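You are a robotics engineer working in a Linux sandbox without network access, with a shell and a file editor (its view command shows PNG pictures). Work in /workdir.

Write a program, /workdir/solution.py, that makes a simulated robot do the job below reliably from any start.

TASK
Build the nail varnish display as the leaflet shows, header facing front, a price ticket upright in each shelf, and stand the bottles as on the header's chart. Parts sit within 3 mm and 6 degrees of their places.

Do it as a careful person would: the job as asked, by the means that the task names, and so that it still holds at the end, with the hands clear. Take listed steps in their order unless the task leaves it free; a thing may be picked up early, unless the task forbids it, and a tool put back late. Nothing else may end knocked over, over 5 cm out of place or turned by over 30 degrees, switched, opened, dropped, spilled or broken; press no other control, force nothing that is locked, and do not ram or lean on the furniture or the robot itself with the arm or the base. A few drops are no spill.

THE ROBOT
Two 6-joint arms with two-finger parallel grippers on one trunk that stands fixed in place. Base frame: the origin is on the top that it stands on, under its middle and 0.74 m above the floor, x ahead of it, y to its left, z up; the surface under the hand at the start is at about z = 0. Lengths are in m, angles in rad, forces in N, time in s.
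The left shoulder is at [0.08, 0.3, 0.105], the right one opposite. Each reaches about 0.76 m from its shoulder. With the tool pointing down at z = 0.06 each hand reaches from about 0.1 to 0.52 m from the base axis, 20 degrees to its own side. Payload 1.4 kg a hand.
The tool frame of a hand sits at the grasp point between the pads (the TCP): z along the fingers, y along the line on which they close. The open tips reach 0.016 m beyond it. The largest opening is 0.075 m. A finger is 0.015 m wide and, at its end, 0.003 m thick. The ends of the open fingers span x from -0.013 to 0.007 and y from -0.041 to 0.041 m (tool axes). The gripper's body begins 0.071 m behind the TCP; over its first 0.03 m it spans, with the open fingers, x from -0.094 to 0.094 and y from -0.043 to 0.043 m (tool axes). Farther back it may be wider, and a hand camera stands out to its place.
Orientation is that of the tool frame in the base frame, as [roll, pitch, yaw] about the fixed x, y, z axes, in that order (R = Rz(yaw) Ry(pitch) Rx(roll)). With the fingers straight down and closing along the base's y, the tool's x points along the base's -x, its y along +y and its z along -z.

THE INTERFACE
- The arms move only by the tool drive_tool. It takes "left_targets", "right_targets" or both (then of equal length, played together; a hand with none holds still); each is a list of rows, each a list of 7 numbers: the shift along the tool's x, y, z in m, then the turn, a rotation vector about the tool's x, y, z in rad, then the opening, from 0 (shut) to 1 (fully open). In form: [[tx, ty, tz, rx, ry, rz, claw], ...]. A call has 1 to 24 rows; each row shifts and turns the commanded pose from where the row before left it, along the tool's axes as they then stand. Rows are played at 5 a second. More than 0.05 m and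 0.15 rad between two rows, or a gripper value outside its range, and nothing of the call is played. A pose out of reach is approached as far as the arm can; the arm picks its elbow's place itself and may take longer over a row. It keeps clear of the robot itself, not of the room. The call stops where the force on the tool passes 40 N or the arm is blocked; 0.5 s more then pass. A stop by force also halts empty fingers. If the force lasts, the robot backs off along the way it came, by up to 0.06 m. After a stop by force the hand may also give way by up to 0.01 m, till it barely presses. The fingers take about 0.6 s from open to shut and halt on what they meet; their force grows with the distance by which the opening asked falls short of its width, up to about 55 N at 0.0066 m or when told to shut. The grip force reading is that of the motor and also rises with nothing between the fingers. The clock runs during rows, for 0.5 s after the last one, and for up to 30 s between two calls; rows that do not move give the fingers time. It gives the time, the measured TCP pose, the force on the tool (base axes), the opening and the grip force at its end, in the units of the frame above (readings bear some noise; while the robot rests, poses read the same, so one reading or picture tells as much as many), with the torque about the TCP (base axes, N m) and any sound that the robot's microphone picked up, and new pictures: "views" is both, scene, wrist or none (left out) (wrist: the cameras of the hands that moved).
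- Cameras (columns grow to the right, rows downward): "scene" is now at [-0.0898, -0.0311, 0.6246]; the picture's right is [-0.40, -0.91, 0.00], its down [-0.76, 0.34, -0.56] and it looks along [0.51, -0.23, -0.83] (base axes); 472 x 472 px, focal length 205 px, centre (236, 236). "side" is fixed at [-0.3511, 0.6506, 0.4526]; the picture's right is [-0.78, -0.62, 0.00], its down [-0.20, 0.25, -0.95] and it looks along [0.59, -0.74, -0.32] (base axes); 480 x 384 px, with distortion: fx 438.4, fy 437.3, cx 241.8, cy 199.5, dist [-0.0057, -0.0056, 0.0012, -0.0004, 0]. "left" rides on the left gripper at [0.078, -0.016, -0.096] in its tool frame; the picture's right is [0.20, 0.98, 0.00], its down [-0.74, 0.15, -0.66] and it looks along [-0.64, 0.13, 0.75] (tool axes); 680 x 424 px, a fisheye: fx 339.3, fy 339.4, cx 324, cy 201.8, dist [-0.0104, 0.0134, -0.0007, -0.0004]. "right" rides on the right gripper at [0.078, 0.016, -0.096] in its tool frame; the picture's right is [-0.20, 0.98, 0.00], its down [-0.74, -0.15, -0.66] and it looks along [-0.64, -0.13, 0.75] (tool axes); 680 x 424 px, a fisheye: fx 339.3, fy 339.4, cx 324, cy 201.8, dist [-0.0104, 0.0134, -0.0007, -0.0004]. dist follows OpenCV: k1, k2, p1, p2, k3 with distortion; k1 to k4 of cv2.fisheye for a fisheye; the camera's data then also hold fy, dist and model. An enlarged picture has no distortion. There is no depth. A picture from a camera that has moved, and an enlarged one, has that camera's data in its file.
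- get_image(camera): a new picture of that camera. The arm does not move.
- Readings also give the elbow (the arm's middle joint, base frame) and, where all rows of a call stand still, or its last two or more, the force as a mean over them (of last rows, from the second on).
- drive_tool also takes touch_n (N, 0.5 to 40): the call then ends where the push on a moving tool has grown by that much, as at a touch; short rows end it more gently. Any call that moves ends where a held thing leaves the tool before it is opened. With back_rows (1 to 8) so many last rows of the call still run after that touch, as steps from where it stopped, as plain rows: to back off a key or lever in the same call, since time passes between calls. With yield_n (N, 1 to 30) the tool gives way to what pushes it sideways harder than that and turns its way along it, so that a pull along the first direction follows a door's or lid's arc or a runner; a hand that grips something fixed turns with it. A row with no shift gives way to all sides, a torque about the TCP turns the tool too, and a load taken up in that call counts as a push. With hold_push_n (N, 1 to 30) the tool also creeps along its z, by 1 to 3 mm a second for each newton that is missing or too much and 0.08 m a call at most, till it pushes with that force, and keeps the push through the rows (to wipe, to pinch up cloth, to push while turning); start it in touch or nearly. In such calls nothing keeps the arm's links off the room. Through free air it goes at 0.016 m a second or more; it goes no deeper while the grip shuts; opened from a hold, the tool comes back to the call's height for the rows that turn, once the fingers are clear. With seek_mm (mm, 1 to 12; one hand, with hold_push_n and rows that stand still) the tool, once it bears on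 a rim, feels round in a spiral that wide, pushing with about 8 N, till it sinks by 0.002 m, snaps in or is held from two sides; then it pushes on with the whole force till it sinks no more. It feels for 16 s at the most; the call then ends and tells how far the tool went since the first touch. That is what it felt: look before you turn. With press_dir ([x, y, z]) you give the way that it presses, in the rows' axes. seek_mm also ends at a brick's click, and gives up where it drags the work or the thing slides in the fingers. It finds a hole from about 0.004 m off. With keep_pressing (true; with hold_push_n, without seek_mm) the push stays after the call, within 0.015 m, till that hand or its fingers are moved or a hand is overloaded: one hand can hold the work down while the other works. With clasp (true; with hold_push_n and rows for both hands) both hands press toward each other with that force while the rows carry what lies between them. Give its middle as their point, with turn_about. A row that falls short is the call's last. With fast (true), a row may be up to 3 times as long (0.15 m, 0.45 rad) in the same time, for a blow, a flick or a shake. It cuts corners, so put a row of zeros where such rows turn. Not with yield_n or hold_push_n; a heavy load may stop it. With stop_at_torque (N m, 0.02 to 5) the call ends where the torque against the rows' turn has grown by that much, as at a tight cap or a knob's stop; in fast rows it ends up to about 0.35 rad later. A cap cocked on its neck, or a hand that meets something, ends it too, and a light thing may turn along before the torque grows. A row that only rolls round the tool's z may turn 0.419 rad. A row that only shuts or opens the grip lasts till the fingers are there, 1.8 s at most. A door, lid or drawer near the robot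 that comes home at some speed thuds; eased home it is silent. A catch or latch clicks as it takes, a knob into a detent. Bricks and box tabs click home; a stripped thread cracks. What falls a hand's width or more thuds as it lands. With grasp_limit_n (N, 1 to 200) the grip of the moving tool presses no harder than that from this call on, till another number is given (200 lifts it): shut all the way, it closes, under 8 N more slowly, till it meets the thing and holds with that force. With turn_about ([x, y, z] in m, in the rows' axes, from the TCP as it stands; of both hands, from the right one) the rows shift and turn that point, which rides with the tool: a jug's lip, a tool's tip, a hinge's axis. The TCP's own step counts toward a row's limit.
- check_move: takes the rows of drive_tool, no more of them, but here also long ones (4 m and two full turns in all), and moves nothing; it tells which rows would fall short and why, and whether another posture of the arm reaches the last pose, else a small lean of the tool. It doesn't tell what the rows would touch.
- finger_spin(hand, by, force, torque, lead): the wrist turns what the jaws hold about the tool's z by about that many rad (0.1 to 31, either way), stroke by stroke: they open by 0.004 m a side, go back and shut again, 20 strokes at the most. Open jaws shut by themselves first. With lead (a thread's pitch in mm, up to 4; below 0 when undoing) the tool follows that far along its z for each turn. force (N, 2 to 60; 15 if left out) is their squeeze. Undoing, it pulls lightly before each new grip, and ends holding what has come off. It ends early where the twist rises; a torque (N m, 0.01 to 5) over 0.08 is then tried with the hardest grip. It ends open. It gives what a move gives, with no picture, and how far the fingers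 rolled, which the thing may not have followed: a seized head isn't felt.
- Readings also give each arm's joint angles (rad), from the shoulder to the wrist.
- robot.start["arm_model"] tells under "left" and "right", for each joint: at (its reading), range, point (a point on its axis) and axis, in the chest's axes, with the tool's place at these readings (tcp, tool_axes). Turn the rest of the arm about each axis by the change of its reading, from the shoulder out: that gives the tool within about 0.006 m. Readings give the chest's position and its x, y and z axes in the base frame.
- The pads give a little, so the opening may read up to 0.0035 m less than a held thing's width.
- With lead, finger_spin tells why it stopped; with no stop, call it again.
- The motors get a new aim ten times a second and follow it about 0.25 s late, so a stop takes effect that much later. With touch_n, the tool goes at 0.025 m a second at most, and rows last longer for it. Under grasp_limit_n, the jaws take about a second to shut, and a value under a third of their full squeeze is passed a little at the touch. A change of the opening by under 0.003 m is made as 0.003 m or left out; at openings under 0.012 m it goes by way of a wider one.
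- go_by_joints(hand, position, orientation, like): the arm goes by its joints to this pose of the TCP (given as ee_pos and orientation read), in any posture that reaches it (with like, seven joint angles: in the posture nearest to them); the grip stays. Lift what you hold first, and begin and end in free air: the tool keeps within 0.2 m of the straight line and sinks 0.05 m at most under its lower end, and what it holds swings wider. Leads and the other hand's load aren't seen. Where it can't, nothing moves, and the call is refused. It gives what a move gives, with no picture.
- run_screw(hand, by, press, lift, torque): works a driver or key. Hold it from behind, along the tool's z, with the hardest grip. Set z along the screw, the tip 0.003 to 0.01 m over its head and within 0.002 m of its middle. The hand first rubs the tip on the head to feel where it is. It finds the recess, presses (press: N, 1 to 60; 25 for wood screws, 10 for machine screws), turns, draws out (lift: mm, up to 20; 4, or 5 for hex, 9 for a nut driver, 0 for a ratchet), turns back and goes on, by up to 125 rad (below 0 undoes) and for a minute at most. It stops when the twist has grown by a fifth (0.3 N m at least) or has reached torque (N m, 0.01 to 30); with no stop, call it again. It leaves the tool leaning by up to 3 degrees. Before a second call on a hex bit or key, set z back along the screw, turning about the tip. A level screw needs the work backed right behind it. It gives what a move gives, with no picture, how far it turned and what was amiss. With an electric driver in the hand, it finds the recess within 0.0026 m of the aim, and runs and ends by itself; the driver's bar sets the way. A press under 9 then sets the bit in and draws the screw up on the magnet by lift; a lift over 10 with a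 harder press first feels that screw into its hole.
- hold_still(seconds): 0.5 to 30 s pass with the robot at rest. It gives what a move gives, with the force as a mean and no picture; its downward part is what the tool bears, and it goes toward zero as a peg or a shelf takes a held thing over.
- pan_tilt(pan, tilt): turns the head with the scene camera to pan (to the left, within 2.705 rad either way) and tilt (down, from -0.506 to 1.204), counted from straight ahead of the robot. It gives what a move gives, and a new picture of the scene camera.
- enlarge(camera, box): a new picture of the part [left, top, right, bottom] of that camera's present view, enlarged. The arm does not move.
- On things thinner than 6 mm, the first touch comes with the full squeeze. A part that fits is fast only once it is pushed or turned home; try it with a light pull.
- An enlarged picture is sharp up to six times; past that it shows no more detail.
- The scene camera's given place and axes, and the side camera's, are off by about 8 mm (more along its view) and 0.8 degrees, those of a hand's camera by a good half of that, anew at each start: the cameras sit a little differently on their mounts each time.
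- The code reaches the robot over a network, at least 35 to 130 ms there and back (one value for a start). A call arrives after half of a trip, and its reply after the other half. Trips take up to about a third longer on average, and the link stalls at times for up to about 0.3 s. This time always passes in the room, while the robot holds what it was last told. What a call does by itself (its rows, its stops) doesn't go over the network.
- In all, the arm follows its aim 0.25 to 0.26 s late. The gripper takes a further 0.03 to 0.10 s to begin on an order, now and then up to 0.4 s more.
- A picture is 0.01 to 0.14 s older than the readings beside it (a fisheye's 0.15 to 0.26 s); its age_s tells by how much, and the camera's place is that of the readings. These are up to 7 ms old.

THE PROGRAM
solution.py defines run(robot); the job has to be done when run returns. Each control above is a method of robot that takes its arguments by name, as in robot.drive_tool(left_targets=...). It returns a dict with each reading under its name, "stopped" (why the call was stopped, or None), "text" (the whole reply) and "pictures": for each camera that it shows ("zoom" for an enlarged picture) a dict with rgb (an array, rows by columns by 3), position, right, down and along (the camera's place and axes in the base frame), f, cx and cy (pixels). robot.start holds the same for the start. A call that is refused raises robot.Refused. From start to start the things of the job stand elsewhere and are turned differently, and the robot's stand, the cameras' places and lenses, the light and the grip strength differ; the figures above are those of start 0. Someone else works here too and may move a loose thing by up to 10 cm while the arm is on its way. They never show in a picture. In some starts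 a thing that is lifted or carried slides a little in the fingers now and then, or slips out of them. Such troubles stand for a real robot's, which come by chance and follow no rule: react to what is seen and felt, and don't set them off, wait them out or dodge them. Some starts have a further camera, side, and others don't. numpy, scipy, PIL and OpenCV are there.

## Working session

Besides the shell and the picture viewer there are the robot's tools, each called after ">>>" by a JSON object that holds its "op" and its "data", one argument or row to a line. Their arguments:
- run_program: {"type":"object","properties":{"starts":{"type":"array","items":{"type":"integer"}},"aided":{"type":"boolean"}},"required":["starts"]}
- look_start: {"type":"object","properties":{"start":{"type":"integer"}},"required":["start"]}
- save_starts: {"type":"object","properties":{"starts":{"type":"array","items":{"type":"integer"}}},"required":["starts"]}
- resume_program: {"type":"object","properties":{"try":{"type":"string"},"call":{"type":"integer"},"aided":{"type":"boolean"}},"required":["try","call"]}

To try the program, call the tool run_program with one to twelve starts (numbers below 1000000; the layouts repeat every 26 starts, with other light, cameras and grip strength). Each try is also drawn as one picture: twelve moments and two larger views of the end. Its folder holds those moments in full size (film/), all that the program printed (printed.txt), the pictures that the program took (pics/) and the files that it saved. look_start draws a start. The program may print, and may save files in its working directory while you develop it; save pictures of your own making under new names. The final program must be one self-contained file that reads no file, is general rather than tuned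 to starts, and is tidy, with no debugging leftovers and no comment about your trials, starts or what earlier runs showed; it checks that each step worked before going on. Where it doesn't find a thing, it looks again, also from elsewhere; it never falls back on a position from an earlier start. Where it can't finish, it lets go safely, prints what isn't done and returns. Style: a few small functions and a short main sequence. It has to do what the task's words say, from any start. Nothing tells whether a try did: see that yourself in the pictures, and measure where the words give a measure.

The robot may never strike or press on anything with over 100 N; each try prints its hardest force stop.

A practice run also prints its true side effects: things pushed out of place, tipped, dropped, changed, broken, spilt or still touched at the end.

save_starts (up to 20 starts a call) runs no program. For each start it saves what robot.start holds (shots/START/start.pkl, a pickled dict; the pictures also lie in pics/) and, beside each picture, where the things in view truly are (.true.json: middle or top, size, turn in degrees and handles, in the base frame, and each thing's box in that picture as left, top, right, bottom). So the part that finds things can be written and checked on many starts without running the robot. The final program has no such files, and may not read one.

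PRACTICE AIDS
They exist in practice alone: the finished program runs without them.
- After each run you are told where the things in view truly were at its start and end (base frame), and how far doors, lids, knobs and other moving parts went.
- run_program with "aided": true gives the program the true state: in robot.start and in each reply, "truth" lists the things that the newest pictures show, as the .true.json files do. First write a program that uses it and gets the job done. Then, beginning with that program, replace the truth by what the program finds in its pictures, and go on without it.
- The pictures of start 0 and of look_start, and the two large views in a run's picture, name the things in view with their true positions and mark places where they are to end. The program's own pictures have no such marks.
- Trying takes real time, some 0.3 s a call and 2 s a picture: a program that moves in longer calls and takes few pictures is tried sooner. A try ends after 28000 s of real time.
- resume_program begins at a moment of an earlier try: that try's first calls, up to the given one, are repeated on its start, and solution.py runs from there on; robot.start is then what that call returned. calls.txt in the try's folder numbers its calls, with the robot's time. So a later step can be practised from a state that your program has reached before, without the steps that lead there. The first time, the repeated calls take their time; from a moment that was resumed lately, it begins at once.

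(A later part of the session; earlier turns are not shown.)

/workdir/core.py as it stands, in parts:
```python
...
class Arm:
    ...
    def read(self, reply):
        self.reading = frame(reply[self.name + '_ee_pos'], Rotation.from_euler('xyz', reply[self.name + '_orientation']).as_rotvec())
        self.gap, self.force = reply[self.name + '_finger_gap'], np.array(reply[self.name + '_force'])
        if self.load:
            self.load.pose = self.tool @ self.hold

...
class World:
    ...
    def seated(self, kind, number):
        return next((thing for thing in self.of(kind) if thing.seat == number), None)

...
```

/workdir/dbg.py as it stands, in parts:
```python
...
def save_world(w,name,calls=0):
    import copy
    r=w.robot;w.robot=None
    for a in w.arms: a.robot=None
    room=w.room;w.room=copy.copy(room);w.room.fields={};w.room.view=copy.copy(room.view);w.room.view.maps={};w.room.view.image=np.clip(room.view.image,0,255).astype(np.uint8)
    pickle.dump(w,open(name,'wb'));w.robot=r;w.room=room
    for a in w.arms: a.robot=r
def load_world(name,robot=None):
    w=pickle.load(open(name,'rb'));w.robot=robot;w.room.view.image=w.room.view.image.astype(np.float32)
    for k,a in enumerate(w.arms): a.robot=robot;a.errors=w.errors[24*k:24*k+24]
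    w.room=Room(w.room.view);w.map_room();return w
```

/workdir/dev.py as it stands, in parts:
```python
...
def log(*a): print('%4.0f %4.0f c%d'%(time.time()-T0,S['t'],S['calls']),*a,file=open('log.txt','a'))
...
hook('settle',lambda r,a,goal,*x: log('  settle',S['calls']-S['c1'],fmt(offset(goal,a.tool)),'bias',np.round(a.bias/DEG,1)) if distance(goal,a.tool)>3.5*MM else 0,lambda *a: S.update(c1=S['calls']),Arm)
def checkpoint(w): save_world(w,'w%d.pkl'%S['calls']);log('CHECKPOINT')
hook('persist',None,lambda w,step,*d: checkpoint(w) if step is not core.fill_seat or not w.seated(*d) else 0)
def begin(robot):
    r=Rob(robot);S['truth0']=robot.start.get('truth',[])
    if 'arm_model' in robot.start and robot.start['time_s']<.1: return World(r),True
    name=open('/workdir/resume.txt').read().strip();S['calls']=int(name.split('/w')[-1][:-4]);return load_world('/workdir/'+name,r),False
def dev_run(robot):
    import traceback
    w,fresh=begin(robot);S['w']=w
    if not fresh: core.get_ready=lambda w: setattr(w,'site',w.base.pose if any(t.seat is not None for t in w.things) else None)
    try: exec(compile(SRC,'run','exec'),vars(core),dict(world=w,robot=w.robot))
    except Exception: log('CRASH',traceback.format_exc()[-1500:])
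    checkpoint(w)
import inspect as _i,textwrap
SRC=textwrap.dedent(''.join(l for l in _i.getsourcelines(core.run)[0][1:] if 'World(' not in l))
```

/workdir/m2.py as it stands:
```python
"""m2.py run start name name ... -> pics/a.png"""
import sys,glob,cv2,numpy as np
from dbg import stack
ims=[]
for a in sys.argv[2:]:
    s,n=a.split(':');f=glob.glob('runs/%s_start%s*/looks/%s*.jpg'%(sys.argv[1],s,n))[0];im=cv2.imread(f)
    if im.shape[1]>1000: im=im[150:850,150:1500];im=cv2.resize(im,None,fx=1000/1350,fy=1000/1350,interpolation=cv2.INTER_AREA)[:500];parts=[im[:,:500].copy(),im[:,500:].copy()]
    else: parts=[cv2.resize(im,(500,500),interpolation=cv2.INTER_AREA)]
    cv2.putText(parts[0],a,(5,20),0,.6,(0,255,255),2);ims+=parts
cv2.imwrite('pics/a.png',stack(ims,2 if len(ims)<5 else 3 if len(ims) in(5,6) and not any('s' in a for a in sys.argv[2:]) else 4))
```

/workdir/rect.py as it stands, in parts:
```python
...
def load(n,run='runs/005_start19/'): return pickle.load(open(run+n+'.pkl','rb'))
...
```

>>> {"op": "run_program", "data": {
  "starts": [184,185,187,188,190,196,203,205],
  "aided": true
}}

```text
start 184: the program ran to its end; ended at 1384 s after 949 calls; force stops 0; side effects: none; picture: runs/030_start184/film.png
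truly, at the start (base frame, m): black display base middle [0.31, -0.213, 0.013], turned 0.0 degrees; purple stepped side middle [0.436, -0.379, 0.062], turned -92.0 degrees; purple stepped side middle [0.435, -0.435, 0.062], turned -92.0 degrees; white shelf bar middle [0.115, -0.061, 0.008], turned 80.0 degrees; white shelf bar middle [0.264, -0.033, 0.008], turned 27.0 degrees; white shelf bar middle [0.524, -0.159, 0.008], turned -32.0 degrees; pink header card middle [0.41, 0.036, 0.074], turned -95.0 degrees; yellow price ticket middle [0.397, -0.504, 0.023], turned -106.0 degrees; yellow price ticket middle [0.446, -0.518, 0.023], turned -106.0 degrees; yellow price ticket middle [0.494, -0.531, 0.023], turned -106.0 degrees; red nail varnish middle [0.344, -0.502, 0.033], turned -112.0 degrees; pink nail varnish middle [0.142, -0.354, 0.033], turned -69.0 degrees; orange nail varnish middle [0.148, -0.587, 0.033], turned -118.0 degrees; yellow nail varnish middle [0.31, -0.347, 0.033], turned 96.0 degrees; green nail varnish middle [0.149, -0.257, 0.033], turned -57.0 degrees; teal nail varnish middle [0.297, -0.547, 0.033], turned -114.0 degrees
truly, at the end (base frame, m): black display base middle [0.314, -0.189, 0.013], turned -28.0 degrees; purple stepped side middle [0.252, -0.155, 0.063], turned -28.0 degrees; purple stepped side middle [0.376, -0.221, 0.063], turned -28.0 degrees; white shelf bar middle [0.287, -0.237, 0.039], turned -28.0 degrees; white shelf bar middle [0.332, -0.156, 0.095], turned -28.0 degrees; white shelf bar middle [0.309, -0.197, 0.067], turned -28.0 degrees; pink header card middle [0.348, -0.127, 0.159], turned -28.0 degrees; yellow price ticket middle [0.325, -0.17, 0.109], turned 152.0 degrees; yellow price ticket middle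 [0.302, -0.211, 0.081], turned 152.0 degrees; yellow price ticket middle [0.28, -0.251, 0.053], turned 152.0 degrees; red nail varnish middle [0.255, -0.212, 0.069], turned -62.0 degrees; pink nail varnish middle [0.29, -0.232, 0.069], turned -116.0 degrees; orange nail varnish middle [0.326, -0.25, 0.069], turned 56.0 degrees; yellow nail varnish middle [0.278, -0.172, 0.097], turned 108.0 degrees; green nail varnish middle [0.311, -0.191, 0.097], turned -163.0 degrees; teal nail varnish middle [0.347, -0.209, 0.097], turned -43.0 degrees

start 185: the program ran to its end; ended at 660 s after 415 calls; force stops 0; side effects: none; picture: runs/030_start185/film.png
truly, at the start (base frame, m): black display base middle [0.373, 0.11, 0.013], turned -89.0 degrees; purple stepped side middle [0.423, -0.054, 0.062], turned -95.0 degrees; purple stepped side middle [0.418, -0.11, 0.062], turned -95.0 degrees; white shelf bar middle [0.188, 0.299, 0.008], turned 101.0 degrees; white shelf bar middle [0.292, 0.339, 0.008], turned -81.0 degrees; white shelf bar middle [0.384, 0.344, 0.008], turned -101.0 degrees; pink header card middle [0.524, 0.29, 0.074], turned -113.0 degrees; yellow price ticket middle [0.402, -0.248, 0.023], turned -51.0 degrees; yellow price ticket middle [0.441, -0.217, 0.023], turned -51.0 degrees; yellow price ticket middle [0.48, -0.185, 0.023], turned -51.0 degrees; red nail varnish middle [0.194, -0.09, 0.033], turned -106.0 degrees; pink nail varnish middle [0.157, -0.028, 0.033], turned 135.0 degrees; orange nail varnish middle [0.254, -0.282, 0.033], turned -112.0 degrees; yellow nail varnish middle [0.193, 0.032, 0.033], turned -105.0 degrees; green nail varnish middle [0.265, -0.02, 0.033], turned -108.0 degrees; teal nail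 varnish middle [0.196, -0.154, 0.033], turned -100.0 degrees
truly, at the end (base frame, m): black display base middle [0.359, 0.125, 0.013], turned -114.0 degrees; purple stepped side middle [0.388, 0.189, 0.063], turned -114.0 degrees; purple stepped side middle [0.331, 0.062, 0.063], turned -114.0 degrees; white shelf bar middle [0.393, 0.111, 0.095], turned -114.0 degrees; white shelf bar middle [0.308, 0.148, 0.039], turned -114.0 degrees; white shelf bar middle [0.351, 0.13, 0.067], turned -114.0 degrees; pink header card middle [0.519, 0.293, 0.073], turned -116.0 degrees; yellow price ticket middle [0.48, -0.185, 0.023], turned -51.0 degrees; red nail varnish middle [0.194, -0.09, 0.033], turned -106.0 degrees; pink nail varnish middle [0.157, -0.028, 0.033], turned 135.0 degrees; orange nail varnish middle [0.254, -0.282, 0.033], turned -112.0 degrees; yellow nail varnish middle [0.193, 0.032, 0.033], turned -105.0 degrees; green nail varnish middle [0.265, -0.02, 0.033], turned -108.0 degrees; teal nail varnish middle [0.196, -0.154, 0.033], turned -100.0 degrees; blue nail varnish middle [0.308, -0.196, 0.033], turned -110.0 degrees; purple nail varnish middle [0.211, -0.013, 0.033], turned -93.0 degrees

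start 187: the program ran to its end; ended at 318 s after 150 calls; force stops 0; side effects: none; picture: runs/030_start187/film.png
truly, at the start (base frame, m): black display base middle [0.252, -0.122, 0.013], turned 11.0 degrees; purple stepped side middle [0.416, -0.271, 0.062], turned -98.0 degrees; purple stepped side middle [0.409, -0.327, 0.062], turned -98.0 degrees; white shelf bar middle [0.203, 0.163, 0.008], turned 110.0 degrees; white shelf bar middle [0.487, -0.079, 0.008], turned 144.0 degrees; white shelf bar middle [0.353, 0.158, 0.008], turned -73.0 degrees; pink header card middle [0.521, 0.131, 0.074], turned -75.0 degrees; yellow price ticket middle [0.351, -0.457, 0.023], turned -83.0 degrees; yellow price ticket middle [0.401, -0.451, 0.023], turned -83.0 degrees; yellow price ticket middle [0.45, -0.445, 0.023], turned -83.0 degrees; red nail varnish middle [0.187, -0.359, 0.033], turned -38.0 degrees; pink nail varnish middle [0.149, -0.305, 0.033], turned -90.0 degrees; orange nail varnish middle [0.216, -0.474, 0.033], turned 66.0 degrees; yellow nail varnish middle [0.292, -0.257, 0.033], turned -94.0 degrees; green nail varnish middle [0.222, -0.267, 0.033], turned 91.0 degrees; teal nail varnish middle [0.389, -0.388, 0.033], turned -102.0 degrees
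truly, at the end (base frame, m): black display base middle [0.249, -0.093, 0.013], turned -15.0 degrees; purple stepped side middle [0.416, -0.271, 0.062], turned -98.0 degrees; purple stepped side middle [0.409, -0.327, 0.062], turned -98.0 degrees; white shelf bar middle [0.203, 0.163, 0.008], turned 110.0 degrees; white shelf bar middle [0.487, -0.079, 0.008], turned 144.0 degrees; white shelf bar middle [0.353, 0.158, 0.008], turned -73.0 degrees; pink header card middle [0.521, 0.131, 0.074], turned -75.0 degrees; yellow price ticket middle [0.351, -0.457, 0.023], turned -83.0 degrees; yellow price ticket middle [0.401, -0.451, 0.023], turned -83.0 degrees; yellow price ticket middle [0.45, -0.445, 0.023], turned -83.0 degrees; red nail varnish middle [0.187, -0.359, 0.033], turned -38.0 degrees; pink nail varnish middle [0.149, -0.305, 0.033], turned -90.0 degrees; orange nail varnish middle [0.216, -0.474, 0.033], turned 66.0 degrees; yellow nail varnish middle [0.292, -0.257, 0.033], turned -94.0 degrees; green nail varnish middle [0.222, -0.267, 0.033], turned 91.0 degrees; teal nail varnish middle [0.389, -0.388, 0.033], turned -102.0 degrees

start 188: the program ran to its end; ended at 1672 s after 1151 calls; force stops 0; side effects: none; picture: runs/030_start188/film.png
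truly, at the start (base frame, m): black display base middle [0.353, -0.012, 0.013], turned 82.0 degrees; purple stepped side middle [0.425, -0.193, 0.062], turned -94.0 degrees; purple stepped side middle [0.421, -0.249, 0.062], turned -94.0 degrees; white shelf bar middle [0.164, 0.066, 0.008], turned 115.0 degrees; white shelf bar middle [0.34, 0.235, 0.008], turned -108.0 degrees; white shelf bar middle [0.629, 0.099, 0.008], turned 104.0 degrees; pink header card middle [0.476, 0.197, 0.074], turned -111.0 degrees; yellow price ticket middle [0.37, -0.336, 0.023], turned -108.0 degrees; yellow price ticket middle [0.417, -0.352, 0.023], turned -108.0 degrees; yellow price ticket middle [0.465, -0.368, 0.023], turned -108.0 degrees; red nail varnish middle [0.292, -0.266, 0.033], turned 167.0 degrees; pink nail varnish middle [0.181, -0.274, 0.033], turned -73.0 degrees; orange nail varnish middle [0.23, -0.368, 0.033], turned -64.0 degrees; yellow nail varnish middle [0.201, -0.106, 0.033], turned -107.0 degrees; green nail varnish middle [0.129, -0.065, 0.033], turned -113.0 degrees; teal nail varnish middle [0.302, -0.331, 0.033], turned -102.0 degrees
truly, at the end (base frame, m): black display base middle [0.351, -0.008, 0.013], turned -116.0 degrees; purple stepped side middle [0.321, -0.071, 0.063], turned -116.0 degrees; purple stepped side middle [0.381, 0.055, 0.063], turned -116.0 degrees; white shelf bar middle [0.342, -0.004, 0.067], turned -116.0 degrees; white shelf bar middle [0.301, 0.015, 0.039], turned -116.0 degrees; white shelf bar middle [0.384, -0.024, 0.095], turned -116.0 degrees; pink header card middle [0.416, -0.039, 0.159], turned -116.0 degrees; yellow price ticket middle [0.286, 0.022, 0.053], turned -116.0 degrees; yellow price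 ticket middle [0.37, -0.018, 0.109], turned -116.0 degrees; yellow price ticket middle [0.328, 0.002, 0.081], turned -116.0 degrees; red nail varnish middle [0.323, 0.048, 0.069], turned -154.0 degrees; pink nail varnish middle [0.307, 0.014, 0.069], turned 37.0 degrees; orange nail varnish middle [0.289, -0.023, 0.069], turned 5.0 degrees; yellow nail varnish middle [0.366, 0.029, 0.097], turned -85.0 degrees; green nail varnish middle [0.348, -0.007, 0.097], turned 114.0 degrees; teal nail varnish middle [0.331, -0.043, 0.097], turned -133.0 degrees

start 190: the program ran to its end; ended at 1469 s after 986 calls; force stops 0; side effects: none; picture: runs/030_start190/film.png
truly, at the start (base frame, m): black display base middle [0.33, -0.307, 0.013], turned -83.0 degrees; purple stepped side middle [0.439, -0.472, 0.062], turned -97.0 degrees; purple stepped side middle [0.432, -0.528, 0.062], turned -97.0 degrees; white shelf bar middle [0.126, -0.109, 0.008], turned 35.0 degrees; white shelf bar middle [0.299, -0.049, 0.008], turned -102.0 degrees; white shelf bar middle [0.392, -0.043, 0.008], turned -98.0 degrees; pink header card middle [0.544, -0.166, 0.074], turned -78.0 degrees; yellow price ticket middle [0.382, -0.636, 0.023], turned -87.0 degrees; yellow price ticket middle [0.432, -0.633, 0.023], turned -87.0 degrees; yellow price ticket middle [0.482, -0.63, 0.023], turned -87.0 degrees; red nail varnish middle [0.296, -0.559, 0.033], turned -88.0 degrees; pink nail varnish middle [0.173, -0.564, 0.033], turned -106.0 degrees; orange nail varnish middle [0.278, -0.731, 0.033], turned -75.0 degrees; yellow nail varnish middle [0.311, -0.448, 0.033], turned -110.0 degrees; green nail varnish middle [0.186, -0.382, 0.033], turned -76.0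 degrees; teal nail varnish middle [0.334, -0.61, 0.033], turned -82.0 degrees
truly, at the end (base frame, m): black display base middle [0.33, -0.307, 0.013], turned -83.0 degrees; purple stepped side middle [0.321, -0.238, 0.063], turned -83.0 degrees; purple stepped side middle [0.339, -0.377, 0.063], turned -83.0 degrees; white shelf bar middle [0.275, -0.314, 0.039], turned -83.0 degrees; white shelf bar middle [0.321, -0.308, 0.067], turned -83.0 degrees; white shelf bar middle [0.367, -0.302, 0.095], turned -83.0 degrees; pink header card middle [0.399, -0.299, 0.159], turned -83.0 degrees; yellow price ticket middle [0.35, -0.304, 0.109], turned -83.0 degrees; yellow price ticket middle [0.305, -0.309, 0.081], turned -82.0 degrees; yellow price ticket middle [0.26, -0.315, 0.053], turned -83.0 degrees; red nail varnish middle [0.277, -0.274, 0.069], turned -71.0 degrees; pink nail varnish middle [0.282, -0.313, 0.069], turned -34.0 degrees; orange nail varnish middle [0.287, -0.352, 0.069], turned 10.0 degrees; yellow nail varnish middle [0.322, -0.268, 0.097], turned -134.0 degrees; green nail varnish middle [0.327, -0.308, 0.097], turned 14.0 degrees; teal nail varnish middle [0.332, -0.346, 0.097], turned -4.0 degrees

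start 196: the program ran to its end; ended at 266 s after 134 calls; force stops 0; side effects: none; picture: runs/030_start196/film.png
truly, at the start (base frame, m): black display base middle [0.375, -0.329, 0.013], turned -178.0 degrees; purple stepped side middle [0.418, -0.464, 0.062], turned -87.0 degrees; purple stepped side middle [0.421, -0.52, 0.062], turned -87.0 degrees; white shelf bar middle [0.193, -0.16, 0.008], turned -153.0 degrees; white shelf bar middle [0.339, -0.093, 0.008], turned -92.0 degrees; white shelf bar middle [0.408, 0.024, 0.008], turned 86.0 degrees; pink header card middle [0.545, -0.165, 0.074], turned -56.0 degrees; yellow price ticket middle [0.398, -0.61, 0.023], turned -116.0 degrees; yellow price ticket middle [0.443, -0.632, 0.023], turned -116.0 degrees; yellow price ticket middle [0.488, -0.654, 0.023], turned -116.0 degrees; red nail varnish middle [0.304, -0.57, 0.033], turned -170.0 degrees; pink nail varnish middle [0.113, -0.498, 0.033], turned -96.0 degrees; orange nail varnish middle [0.125, -0.668, 0.033], turned 103.0 degrees; yellow nail varnish middle [0.184, -0.364, 0.033], turned -96.0 degrees; green nail varnish middle [0.258, -0.449, 0.033], turned -95.0 degrees; teal nail varnish middle [0.262, -0.557, 0.033], turned -85.0 degrees
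truly, at the end (base frame, m): black display base middle [0.375, -0.329, 0.013], turned -178.0 degrees; purple stepped side middle [0.418, -0.464, 0.062], turned -87.0 degrees; purple stepped side middle [0.421, -0.52, 0.062], turned -87.0 degrees; white shelf bar middle [0.193, -0.16, 0.008], turned -153.0 degrees; white shelf bar middle [0.339, -0.093, 0.008], turned -92.0 degrees; white shelf bar middle [0.408, 0.024, 0.008], turned 86.0 degrees; pink header card middle [0.545, -0.165, 0.074], turned -56.0 degrees; yellow price ticket middle [0.398, -0.61, 0.023], turned -116.0 degrees; yellow price ticket middle [0.443, -0.632, 0.023], turned -116.0 degrees; yellow price ticket middle [0.488, -0.654, 0.023], turned -116.0 degrees; red nail varnish middle [0.304, -0.57, 0.033], turned -170.0 degrees; pink nail varnish middle [0.113, -0.498, 0.033], turned -96.0 degrees; orange nail varnish middle [0.125, -0.668, 0.033], turned 103.0 degrees; yellow nail varnish middle [0.184, -0.364, 0.033], turned -96.0 degrees; green nail varnish middle [0.258, -0.449, 0.033], turned -95.0 degrees; teal nail varnish middle [0.262, -0.557, 0.033], turned -85.0 degrees

start 203: the program ran to its end; ended at 2401 s after 1493 calls; force stops 0; side effects: varnish orange is still touched; picture: runs/030_start203/film.png
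truly, at the start (base frame, m): black display base middle [0.411, -0.209, 0.013], turned 72.0 degrees; purple stepped side middle [0.429, -0.371, 0.062], turned -86.0 degrees; purple stepped side middle [0.433, -0.427, 0.062], turned -86.0 degrees; white shelf bar middle [0.225, -0.025, 0.008], turned -87.0 degrees; white shelf bar middle [0.35, 0.091, 0.008], turned -134.0 degrees; white shelf bar middle [0.104, -0.134, 0.008], turned -59.0 degrees; pink header card middle [0.545, 0.011, 0.074], turned -87.0 degrees; yellow price ticket middle [0.38, -0.558, 0.023], turned -72.0 degrees; yellow price ticket middle [0.428, -0.543, 0.023], turned -72.0 degrees; yellow price ticket middle [0.476, -0.528, 0.023], turned -72.0 degrees; red nail varnish middle [0.295, -0.473, 0.033], turned -57.0 degrees; pink nail varnish middle [0.187, -0.373, 0.033], turned -75.0 degrees; orange nail varnish middle [0.224, -0.595, 0.033], turned -75.0 degrees; yellow nail varnish middle [0.251, -0.234, 0.033], turned -58.0 degrees; green nail varnish middle [0.242, -0.361, 0.033], turned 134.0 degrees; teal nail varnish middle [0.181, -0.52, 0.033], turned -92.0 degrees
truly, at the end (base frame, m): black display base middle [0.399, -0.142, 0.013], turned -145.0 degrees; purple stepped side middle [0.456, -0.102, 0.063], turned -145.0 degrees; purple stepped side middle [0.342, -0.182, 0.063], turned -145.0 degrees; white shelf bar middle [0.394, -0.134, 0.067], turned -145.0 degrees; white shelf bar middle [0.419, -0.171, 0.095], turned -145.0 degrees; white shelf bar middle [0.366, -0.096, 0.039], turned -145.0 degrees; pink header card middle [0.439, -0.198, 0.159], turned -145.0 degrees; yellow price ticket middle [0.357, -0.082, 0.053], turned 35.0 degrees; yellow price ticket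 middle [0.383, -0.121, 0.081], turned 35.0 degrees; yellow price ticket middle [0.41, -0.159, 0.109], turned 35.0 degrees; red nail varnish middle [0.403, -0.078, 0.069], turned -63.0 degrees; pink nail varnish middle [0.37, -0.101, 0.069], turned 5.0 degrees; orange nail varnish middle [0.223, -0.596, 0.033], turned -75.0 degrees; yellow nail varnish middle [0.43, -0.116, 0.097], turned -37.0 degrees; green nail varnish middle [0.397, -0.14, 0.097], turned 78.0 degrees; teal nail varnish middle [0.365, -0.162, 0.097], turned -101.0 degrees

start 205: the program ran to its end; ended at 2052 s after 1294 calls; force stops 0; side effects: none; picture: runs/030_start205/film.png
truly, at the start (base frame, m): black display base middle [0.356, 0.031, 0.013], turned 11.0 degrees; purple stepped side middle [0.422, -0.16, 0.062], turned -102.0 degrees; purple stepped side middle [0.411, -0.215, 0.062], turned -102.0 degrees; white shelf bar middle [0.143, 0.005, 0.008], turned 129.0 degrees; white shelf bar middle [0.245, 0.252, 0.008], turned 81.0 degrees; white shelf bar middle [0.614, 0.059, 0.008], turned -80.0 degrees; pink header card middle [0.49, 0.229, 0.074], turned -91.0 degrees; yellow price ticket middle [0.379, -0.328, 0.023], turned -72.0 degrees; yellow price ticket middle [0.426, -0.313, 0.023], turned -72.0 degrees; yellow price ticket middle [0.474, -0.298, 0.023], turned -72.0 degrees; red nail varnish middle [0.284, -0.26, 0.033], turned -93.0 degrees; pink nail varnish middle [0.18, -0.191, 0.033], turned -126.0 degrees; orange nail varnish middle [0.205, -0.398, 0.033], turned 136.0 degrees; yellow nail varnish middle [0.284, -0.114, 0.033], turned 37.0 degrees; green nail varnish middle [0.159, -0.108, 0.033], turned -73.0 degrees; teal nail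 varnish middle [0.286, -0.317, 0.033], turned -92.0 degrees
truly, at the end (base frame, m): black display base middle [0.356, 0.032, 0.013], turned 11.0 degrees; purple stepped side middle [0.425, 0.045, 0.063], turned 11.0 degrees; purple stepped side middle [0.287, 0.019, 0.063], turned 11.0 degrees; white shelf bar middle [0.366, -0.022, 0.039], turned 11.0 degrees; white shelf bar middle [0.357, 0.023, 0.067], turned 11.0 degrees; white shelf bar middle [0.349, 0.068, 0.095], turned 11.0 degrees; pink header card middle [0.343, 0.1, 0.159], turned 11.0 degrees; yellow price ticket middle [0.352, 0.053, 0.109], turned 11.0 degrees; yellow price ticket middle [0.36, 0.008, 0.081], turned 11.0 degrees; yellow price ticket middle [0.368, -0.038, 0.053], turned 12.0 degrees; red nail varnish middle [0.325, -0.023, 0.069], turned -47.0 degrees; pink nail varnish middle [0.364, -0.016, 0.069], turned -19.0 degrees; orange nail varnish middle [0.403, -0.009, 0.069], turned -39.0 degrees; yellow nail varnish middle [0.316, 0.021, 0.097], turned 50.0 degrees; green nail varnish middle [0.356, 0.029, 0.097], turned 5.0 degrees; teal nail varnish middle [0.395, 0.037, 0.097], turned -25.0 degrees
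```

```bash
cd /workdir; python3 sumr.py 030 12
```

```text
== 184 (L2) real 1926 sim 1384 sh:4,4,4,4 si:6,6 he:6 ti:4,4,4 bo:4,8,4,4,4,4,4,4,4
     c106 aside-shelf
     c144 aside-base
     c537 T grab fingers missed ticket
== 185 (L3) real 937 sim 660 sh:4,4,4,4 si:12,14
     c100 aside-shelf
     c138 aside-base
     c415 T grab fingers missed header
     c415 T next_move header cannot be brought to its place
     c415 T next_move header cannot be brought to its place
     c415 T next_move header cannot be brought to its place
     c415 T next_move header cannot be brought to its place
     c415 T next_move header cannot be brought to its place
     c415 T next_move header cannot be brought to its place
     c415 PRINT Not done: header cannot be brought to its place
== 187 (L5) real 794 sim 318 
     c92 aside-base
     c116 aside-bottle
     c131 TEXT left hand out of reach, approached as far as arm can: row 2 (
     c132 TEXT left hand would fall short: row 2 (row 2: arm would meet 
     c132 T settle left arm cannot go there
     c132 aside-bottle
     c135 TEXT left hand would fall short: row 2 (row 2: arm would meet 
     c135 T grab left arm cannot go there
     c135 aside-bottle
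     c138 TEXT left hand would fall short: row 2 (row 2: arm would meet 
     ... 12 more
     c150 T grab left arm cannot go there
     c150 PRINT Not done: left arm cannot go there
== 188 (L6) real 2181 sim 1672 sh:4,4,4,32,20 si:6,6 he:16 ti:8,10!,6,8 bo:14,4,4,4,10,4,8,10,4,10
     c90 aside-shelf
     c122 aside-base
     c318 aside-shelf
     c475 T grab fingers missed header
     c804 T place bottle has slid too far in fingers
     c810 T place bottle has slid too far in fingers
== 190 (L8) real 1741 sim 1469 si:6,6 sh:4,4,4 he:38!,38 ti:8,4,6 bo:4,4,16,10,4,4,4,4,4
     c541 T grab fingers missed ticket
     c562 T grab fingers missed ticket
== 196 (L14) real 409 sim 266 
     c134 T route no free way for right arm
     c134 PRINT Not done: no free way for right arm
== 203 (L21) real 3778 sim 2401 si:28,10 sh:8,8,4 he:6 ti:6,10!,10!,12,14 bo:4,4,8,8,4,4,4,40!,30!,30!,30!,30!,30!,30!,30!,30!,30!,30!,8
     c99 aside-base
     c562 T grab ticket is not where it was
     c1148 T place bottle does not go in
     c1307 T place bottle does not go in
     c1493 CRASH if step(world, *details):
== 205 (L23) real 2607 sim 2052 si:6,6 sh:8,14,4 he:6 ti:32!,22,24!,18!,22!,20!,10!,16,10!,40!,14!,10!,26 bo:4,10,4,10,4,8,16,4,10
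     c298 T grab fingers missed shelf
     c642 T place ticket does not go in
     c704 T grab ticket is not where it was
     c859 T place ticket does not go in
```

```bash
cd /workdir; g(){ grep -B$3 -A$4 -m1 "$2" runs/030_start$1/log.txt | cut -c6-190; echo; }; g 184 "missed" 5 4; g 185 "missed" 5 1; g 188 "missed" 5 4; g 190 missed 5 9; g 205 missed 5 4
```

```text
 800 c518   placed -1.1 0.1 -0.9 -0.2 0.1 0.4
 800 c518 CHECKPOINT
 800 c518 MOVE ticket 2 right 1.4 (503 -540 6 y-105) -> (287 -260 36 y-28) pad(0 0 26) w2 tilt 0
 809 c525 look 081 right ba:0.53/0.16 ti:0.64/0.84 
 822 c533   settle 6 -0.5 1.1 5.6 -0.7 -0.2 -0.2 bias [ 0.3 -0.4 -0.8  0.3 -0.1  0.4]
 826 c537 TROUBLE in grab the fingers missed the ticket
 826 c537 MOVE ticket 2 right 1.7 (507 -537 6 y-104) -> (287 -260 36 y-28) pad(0 0 26) w2 tilt 0
 830 c542 look 082 right ba:0.51/0.13 ti:0.71/0.82 
 848 c555 look 083 right ba:0.52/0.19 ti*:0.83/0.51 
 848 c555   gap 1.1 hold -0.9 -0.9 1.5 -0.0 0.9 0.4

 623 c392 look 060 left ba:0.62/0.08 sh2:0.83/0.84 
 623 c392   placed -0.6 0.9 0.9 0.1 -0.2 0.3
 623 c392 CHECKPOINT
 623 c392 MOVE header 0 right 4.4 (508 297 6 y-113) -> (408 103 90 y-114) pad(68 0 115) w3 tilt 70
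 642 c403 look 061 right he:0.64/0.56 
 660 c415 TROUBLE in grab the fingers missed the header
 660 c415 TROUBLE in next_move the header cannot be brought to its place

 688 c448   placed 2.9 1.3 2.3 -0.1 -0.1 0.1
 688 c448 CHECKPOINT
 688 c448 MOVE header 0 right 2.2 (465 209 5 y-110) -> (405 -25 90 y-116) pad(22 0 115) w3 tilt 50
 703 c459 look 065 right he:0.66/0.75 
 722 c471   settle 6 5.4 0.1 4.7 -0.1 0.9 0.2 bias [-0.1 -1.1  1.5 -0.9  0.3  0. ]
 728 c475 TROUBLE in grab the fingers missed the header
 728 c475 MOVE header 0 right 1.8 (465 209 5 y-110) -> (405 -25 90 y-116) pad(68 0 95) w3 tilt 40
 736 c482 look 066 right he:0.77/0.82 
 754 c495 look 067 right he*:0.73/0.33 
 754 c495   gap 2.1 hold -3.2 -0.3 1.3 0.1 1.1 0.0

 806 c518   placed -0.8 -0.9 -1.1 -0.4 0.1 0.9
 806 c518 CHECKPOINT
 806 c518 MOVE ticket 2 right 2.0 (481 -645 6 y-86) -> (255 -328 36 y-82) pad(0 0 26) w2 tilt 30
 819 c525 look 071 right ti:0.69/1.00 
 841 c537   settle 8 11.6 -9.7 1.5 0.0 0.1 -0.1 bias [-0.7  1.5 -1.5  1.5  0.1 -0.3]
 846 c541 TROUBLE in grab the fingers missed the ticket
 846 c541 MOVE ticket 2 right 3.2 (481 -645 6 y-86) -> (255 -328 36 y-82) pad(-10 0 26) w2 tilt 30
 851 c546 look 072 right ti:0.53/0.68 
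 872 c558   settle 6 -10.6 1.2 -12.6 -1.1 -1.7 0.7 bias [-0.2  1.5 -0.3  0.5  0.4  0.2]
 877 c562 TROUBLE in grab the fingers missed the ticket
 877 c562 MOVE ticket 2 right 3.1 (481 -645 6 y-86) -> (255 -328 36 y-82) pad(10 0 26) w2 tilt 30
 881 c567 look 073 right ti:0.68/0.81 
 904 c582 look 074 right ti*:0.79/0.46 
 904 c582   gap 1.0 hold 1.3 0.9 0.4 0.1 -0.3 0.2
 912 c587 look 075 right ti*:0.62/0.46 sh0:0.88/0.67 

 425 c273 CHECKPOINT
 425 c273 MOVE shelf 2 left 4.0 (600 53 1 y-80) -> (338 61 86 y10) pad(-20 0 15) w43 tilt 40
 440 c282 look 046 left sh:0.73/0.99 
 450 c288   settle 6 -7.7 6.0 -6.1 -1.1 -0.5 0.7 bias [-0.1  0.1  0.1 -0.2 -0.1  0. ]
 460 c294   settle 6 -9.0 5.5 -7.4 -1.3 -1.1 1.0 bias [-0.5  1.2  1.4  0.7  0.5 -0. ]
 465 c298 TROUBLE in grab the fingers missed the shelf
 465 c298 MOVE shelf 2 left 3.5 (603 53 2 y-80) -> (338 61 86 y10) pad(-20 0 15) w43 tilt 40
 469 c303 look 047 left sh:0.79/1.00 
 478 c309   settle 6 5.2 -2.8 7.9 0.6 0.3 -0.4 bias [-0.3 -0.6  1.1 -1.1 -0.1 -0.2]
 488 c315   settle 6 2.7 -3.7 0.5 0.8 0.5 -0.4 bias [-0.2  0.9 -1.1  0.4  0.1 -0.1]
```

```bash
cd /workdir; python3 m2.py 030 190:071 190:072 190:073 205:046 185:061 188:065
```

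```text
(no output)
```

View /workdir/pics/a.png

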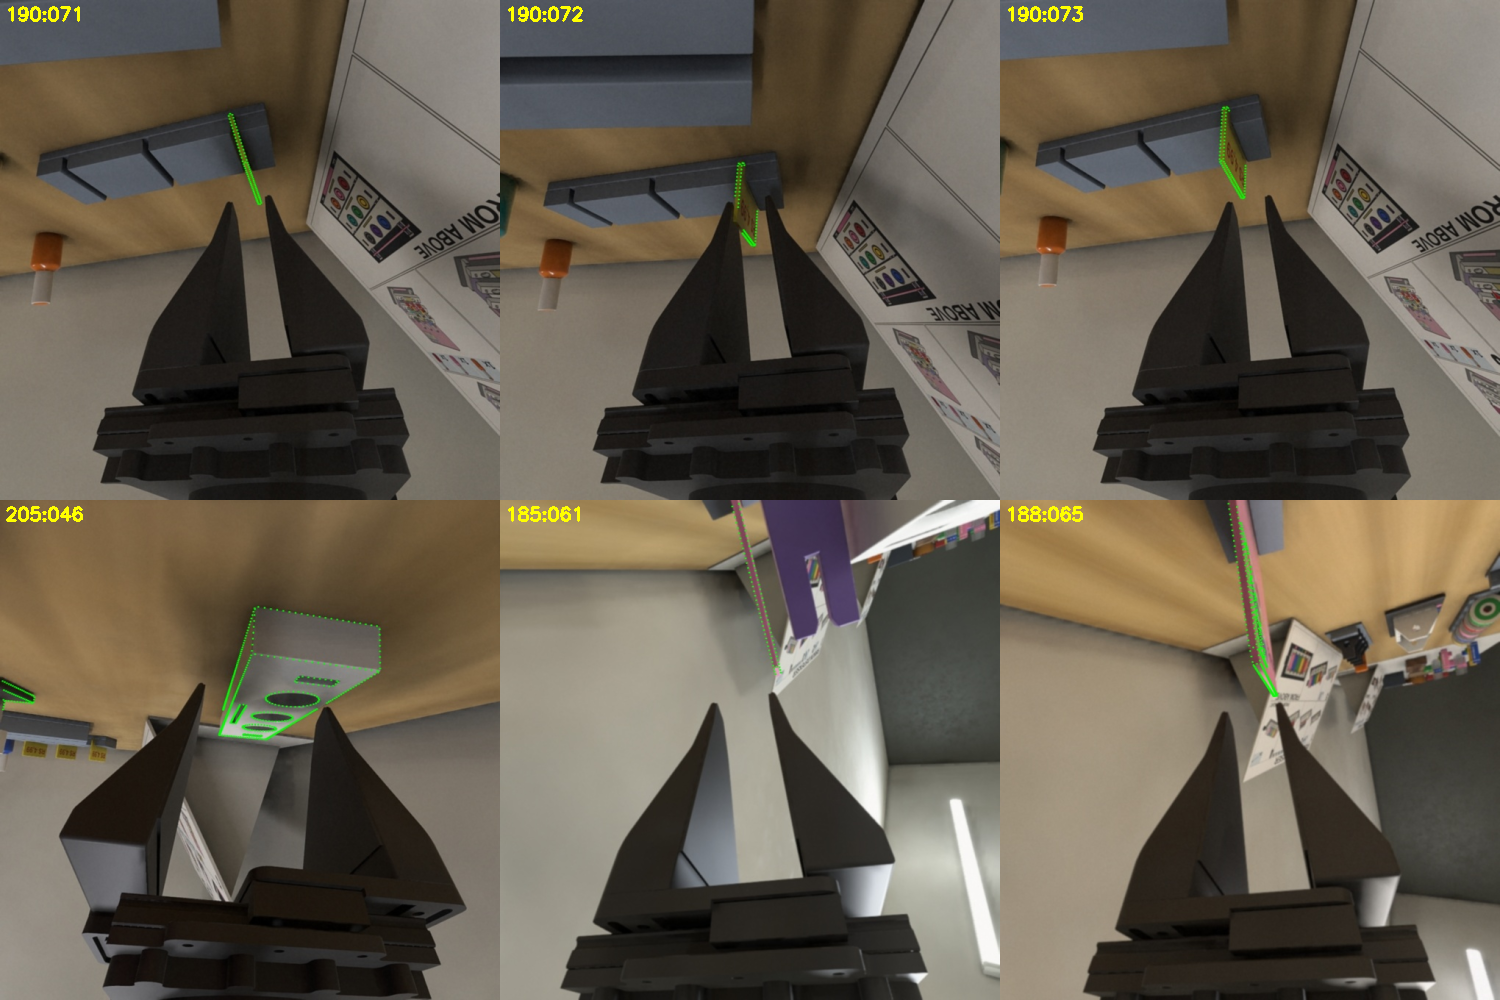

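```bash
cd /workdir; python3 - <<'E'
s=open('dev.py').read()
a=s.index("    name=open('/workdir/resume.txt')");b=s.index("def dev_run")
s=s[:a]+'''    for l in open('/workdir/resume.txt').read().splitlines():
        name,steps=l.split();w=pickle.load(open('/workdir/'+name,'rb'))
        if all(np.linalg.norm(a.reading[:3,3]-robot.start[a.name+'_ee_pos'])<.003 for a in w.arms): break
    else: raise RuntimeError('no checkpoint matches')
    S['steps']=int(steps);S['calls']=int(name.split('/w')[-1][:-4]);log('RESUME',name);return load_world('/workdir/'+name,r),False
'''+s[b:]
s=s.replace("def checkpoint(w): save_world(w,'w%d.pkl'%S['calls']);log('CHECKPOINT')","""class Enough(BaseException): pass
def checkpoint(w):
    save_world(w,'w%d.pkl'%S['calls']);log('CHECKPOINT');S['steps']=S.get('steps',999)-1
    if S['steps']==-1: raise Enough
_play=Arm.play
def play(a,path,**k):
    try: _play(a,path,**k)
    finally:
        f=lambda x: ' '.join('%.2f'%v for v in x)
        print(S['calls'],a.name,len(path),'|',f(path[-1]/DEG),'|',f((a.joints-path[-1])/DEG),'|',f(a.bias/DEG),'|',f(a.force),'| %.1f %d'%(a.gap/MM,a.load is not None),file=open('joints.txt','a'))
Arm.play=play""")
s=s.replace("    except Exception: log('CRASH',traceback.format_exc()[-1500:])\n    checkpoint(w)","    except Exception: log('CRASH',traceback.format_exc()[-1500:])\n    except Enough: return\n    S['steps']=999;checkpoint(w)")
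open('dev.py','w').write(s)
E
printf 'runs/030_start190/w518.pkl 1\nruns/030_start185/w392.pkl 1\nruns/030_start205/w273.pkl 1\n' > resume.txt
grep -h " err " runs/030_start185/log.txt | cut -c1-200; grep -A40 "^ *[0-9]* *[0-9]* c9[0-9] " runs/030_start196/log.txt | cut -c6-150 | tail -14;  grep -B1 -A8 "c116 MOVE" runs/030_start187/log.txt | cut -c6-260
```

```text
 218  169 c100 err ba(-14,5) si(-15,6) si(-16,6) sh(-13,4) sh(-14,5) sh(-14,6) he(-16,7) ti(-15,6) ti(-16,6) ti(-17,5) bo(-15,7) bo(-15,9) bo(-16,4) bo(-15,7) bo(-16,6) bo(-17,6)
 185 c96 look 020 right ba:0.52/0.16 
 190 c99 look 021 right ba:0.70/0.31 
 199 c102 look 022 right ba:0.73/0.21 
 206 c105 look 023 right ba:0.74/0.49 
 216 c110 look 024 right ti:0.43/0.83 
 220 c113 look 025 right  
 225 c116 look 026 right  
 229 c119 look 027 right bo:0.44/0.50 
 234 c122 look 028 right ba:0.69/0.22 
 240 c125 look 029 right ti:0.43/0.82 
 266 c134 look 030 right ba:0.75/0.31 
 266 c134 TROUBLE in route no free way for the right arm
 266 c134 PRINT Not done: no free way for the right arm
 266 c134 CHECKPOINT
 217 c116 SITE (253 -112 0 y-14)
 217 c116 MOVE bottle None left 2.7 (156 -324 0 y-141) -> (420 -186 0 y102) pad(0 0 58) w14 tilt 55
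 248 c127 look 023 left bo:0.53/0.64 bo:0.67/0.84 bo:0.66/0.76 bo:0.61/0.78 
 253 c131 TEXT left hand out of reach, approached as far as the arm can: row 2 (row 2: the arm would meet the other arm; short by 0.004 m and 0.017 rad)
 253 c132 TEXT left hand would fall short: row 2 (row 2: the arm would meet the other arm; short by 0.01 m and 0.035 rad; another posture of the arm reaches the last pose)
 253 c132 TROUBLE in settle the left arm cannot go there
 253 c132 MOVE bottle None left 2.7 (153 -322 0 y-141) -> (419 192 0 y127) pad(0 0 58) w14 tilt 55
 263 c135 TEXT left hand would fall short: row 2 (row 2: the arm would meet the other arm; short by 0.005 m and 0.017 rad; another posture of the arm reaches the last pose)
 263 c135 TROUBLE in grab the left arm cannot go there
 263 c135 MOVE bottle None left 2.7 (153 -322 0 y-141) -> (454 405 0 y157) pad(0 0 58) w14 tilt 55
```

>>> {"op": "resume_program", "data": {
  "try": "030_start190",
  "call": 518,
  "aided": true
}}

```text
start 190: the program ran to its end; ended at 807 s after 0 calls; force stops 0; side effects: none; picture: runs/031_start190/film.png
truly, at the start (base frame, m): black display base middle [0.33, -0.307, 0.013], turned -83.0 degrees; purple stepped side middle [0.439, -0.472, 0.062], turned -97.0 degrees; purple stepped side middle [0.432, -0.528, 0.062], turned -97.0 degrees; white shelf bar middle [0.126, -0.109, 0.008], turned 35.0 degrees; white shelf bar middle [0.299, -0.049, 0.008], turned -102.0 degrees; white shelf bar middle [0.392, -0.043, 0.008], turned -98.0 degrees; pink header card middle [0.544, -0.166, 0.074], turned -78.0 degrees; yellow price ticket middle [0.382, -0.636, 0.023], turned -87.0 degrees; yellow price ticket middle [0.432, -0.633, 0.023], turned -87.0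 degrees; yellow price ticket middle [0.482, -0.63, 0.023], turned -87.0 degrees; red nail varnish middle [0.296, -0.559, 0.033], turned -88.0 degrees; pink nail varnish middle [0.173, -0.564, 0.033], turned -106.0 degrees; orange nail varnish middle [0.278, -0.731, 0.033], turned -75.0 degrees; yellow nail varnish middle [0.311, -0.448, 0.033], turned -110.0 degrees; green nail varnish middle [0.186, -0.382, 0.033], turned -76.0 degrees; teal nail varnish middle [0.334, -0.61, 0.033], turned -82.0 degrees
truly, at the end (base frame, m): black display base middle [0.33, -0.307, 0.013], turned -83.0 degrees; purple stepped side middle [0.321, -0.238, 0.063], turned -83.0 degrees; purple stepped side middle [0.338, -0.377, 0.063], turned -83.0 degrees; white shelf bar middle [0.273, -0.315, 0.039], turned -83.0 degrees; white shelf bar middle [0.32, -0.308, 0.067], turned -82.0 degrees; white shelf bar middle [0.365, -0.303, 0.095], turned -83.0 degrees; pink header card middle [0.398, -0.299, 0.159], turned -83.0 degrees; yellow price ticket middle [0.348, -0.304, 0.109], turned -83.0 degrees; yellow price ticket middle [0.304, -0.31, 0.081], turned -82.0 degrees; yellow price ticket middle [0.487, -0.63, 0.022], turned -86.0 degrees; red nail varnish middle [0.296, -0.559, 0.033], turned -88.0 degrees; pink nail varnish middle [0.173, -0.564, 0.033], turned -106.0 degrees; orange nail varnish middle [0.278, -0.731, 0.033], turned -75.0 degrees; yellow nail varnish middle [0.311, -0.448, 0.033], turned -110.0 degrees; green nail varnish middle [0.186, -0.382, 0.033], turned -76.0 degrees; teal nail varnish middle [0.334, -0.61, 0.033], turned -82.0 degrees
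```

```bash
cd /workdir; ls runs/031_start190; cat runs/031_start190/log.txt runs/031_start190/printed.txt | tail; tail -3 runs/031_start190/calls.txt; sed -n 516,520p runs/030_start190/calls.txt
```

```text
calls.txt
film
film.png
log.txt
pics
printed.txt
solution.py
w518.pkl
 675    0 c518 RESUME runs/030_start190/w518.pkl
 676    0 c518 CHECKPOINT
 679    0 c518 CHECKPOINT
516 803.3 s check_move
517 806.4 s drive_tool
518 806.5 s enlarge
516 803.3 s check_move
517 806.4 s drive_tool
518 806.5 s enlarge
519 807.1 s check_move
520 808.3 s drive_tool
```

```bash
cd /workdir; python3 - <<'E'
s=open('dev.py').read()
s=s.replace("""def checkpoint(w):
    save_world(w,'w%d.pkl'%S['calls']);log('CHECKPOINT');S['steps']=S.get('steps',999)-1""","""def checkpoint(w,count=1):
    save_world(w,'w%d.pkl'%S['calls']);log('CHECKPOINT');S['steps']=S.get('steps',999)-count""")
s=s.replace("checkpoint(w) if step is not core.fill_seat or not w.seated(*d) else 0","checkpoint(w,step is core.fill_seat) if step is not core.fill_seat or not w.seated(*d) else 0")
s=s.replace("if S['steps']==-1: raise","if S['steps']<0: raise")
open('dev.py','w').write(s)
E
```

```text
(no output)
```

>>> {"op": "resume_program", "data": {
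  "try": "030_start190",
  "call": 518,
  "aided": true
}}

```text
start 190: the program ran to its end; ended at 997 s after 119 calls; force stops 0; side effects: none; picture: runs/032_start190/film.png
truly, at the start (base frame, m): black display base middle [0.33, -0.307, 0.013], turned -83.0 degrees; purple stepped side middle [0.439, -0.472, 0.062], turned -97.0 degrees; purple stepped side middle [0.432, -0.528, 0.062], turned -97.0 degrees; white shelf bar middle [0.126, -0.109, 0.008], turned 35.0 degrees; white shelf bar middle [0.299, -0.049, 0.008], turned -102.0 degrees; white shelf bar middle [0.392, -0.043, 0.008], turned -98.0 degrees; pink header card middle [0.544, -0.166, 0.074], turned -78.0 degrees; yellow price ticket middle [0.382, -0.636, 0.023], turned -87.0 degrees; yellow price ticket middle [0.432, -0.633, 0.023], turned -87.0 degrees; yellow price ticket middle [0.482, -0.63, 0.023], turned -87.0 degrees; red nail varnish middle [0.296, -0.559, 0.033], turned -88.0 degrees; pink nail varnish middle [0.173, -0.564, 0.033], turned -106.0 degrees; orange nail varnish middle [0.278, -0.731, 0.033], turned -75.0 degrees; yellow nail varnish middle [0.311, -0.448, 0.033], turned -110.0 degrees; green nail varnish middle [0.186, -0.382, 0.033], turned -76.0 degrees; teal nail varnish middle [0.334, -0.61, 0.033], turned -82.0 degrees
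truly, at the end (base frame, m): black display base middle [0.33, -0.307, 0.013], turned -83.0 degrees; purple stepped side middle [0.321, -0.238, 0.063], turned -83.0 degrees; purple stepped side middle [0.339, -0.377, 0.063], turned -83.0 degrees; white shelf bar middle [0.275, -0.313, 0.039], turned -83.0 degrees; white shelf bar middle [0.32, -0.308, 0.067], turned -82.0 degrees; white shelf bar middle [0.365, -0.302, 0.095], turned -83.0 degrees; pink header card middle [0.398, -0.299, 0.159], turned -83.0 degrees; yellow price ticket middle [0.348, -0.304, 0.109], turned -83.0 degrees; yellow price ticket middle [0.305, -0.309, 0.081], turned -82.0 degrees; yellow price ticket middle [0.259, -0.315, 0.053], turned -82.0 degrees; red nail varnish middle [0.296, -0.559, 0.033], turned -88.0 degrees; orange nail varnish middle [0.278, -0.731, 0.033], turned -75.0 degrees; yellow nail varnish middle [0.311, -0.448, 0.033], turned -110.0 degrees; green nail varnish middle [0.186, -0.382, 0.033], turned -76.0 degrees; blue nail varnish middle [0.155, -0.507, 0.033], turned -114.0 degrees; purple nail varnish middle [0.213, -0.449, 0.033], turned -89.0 degrees
```

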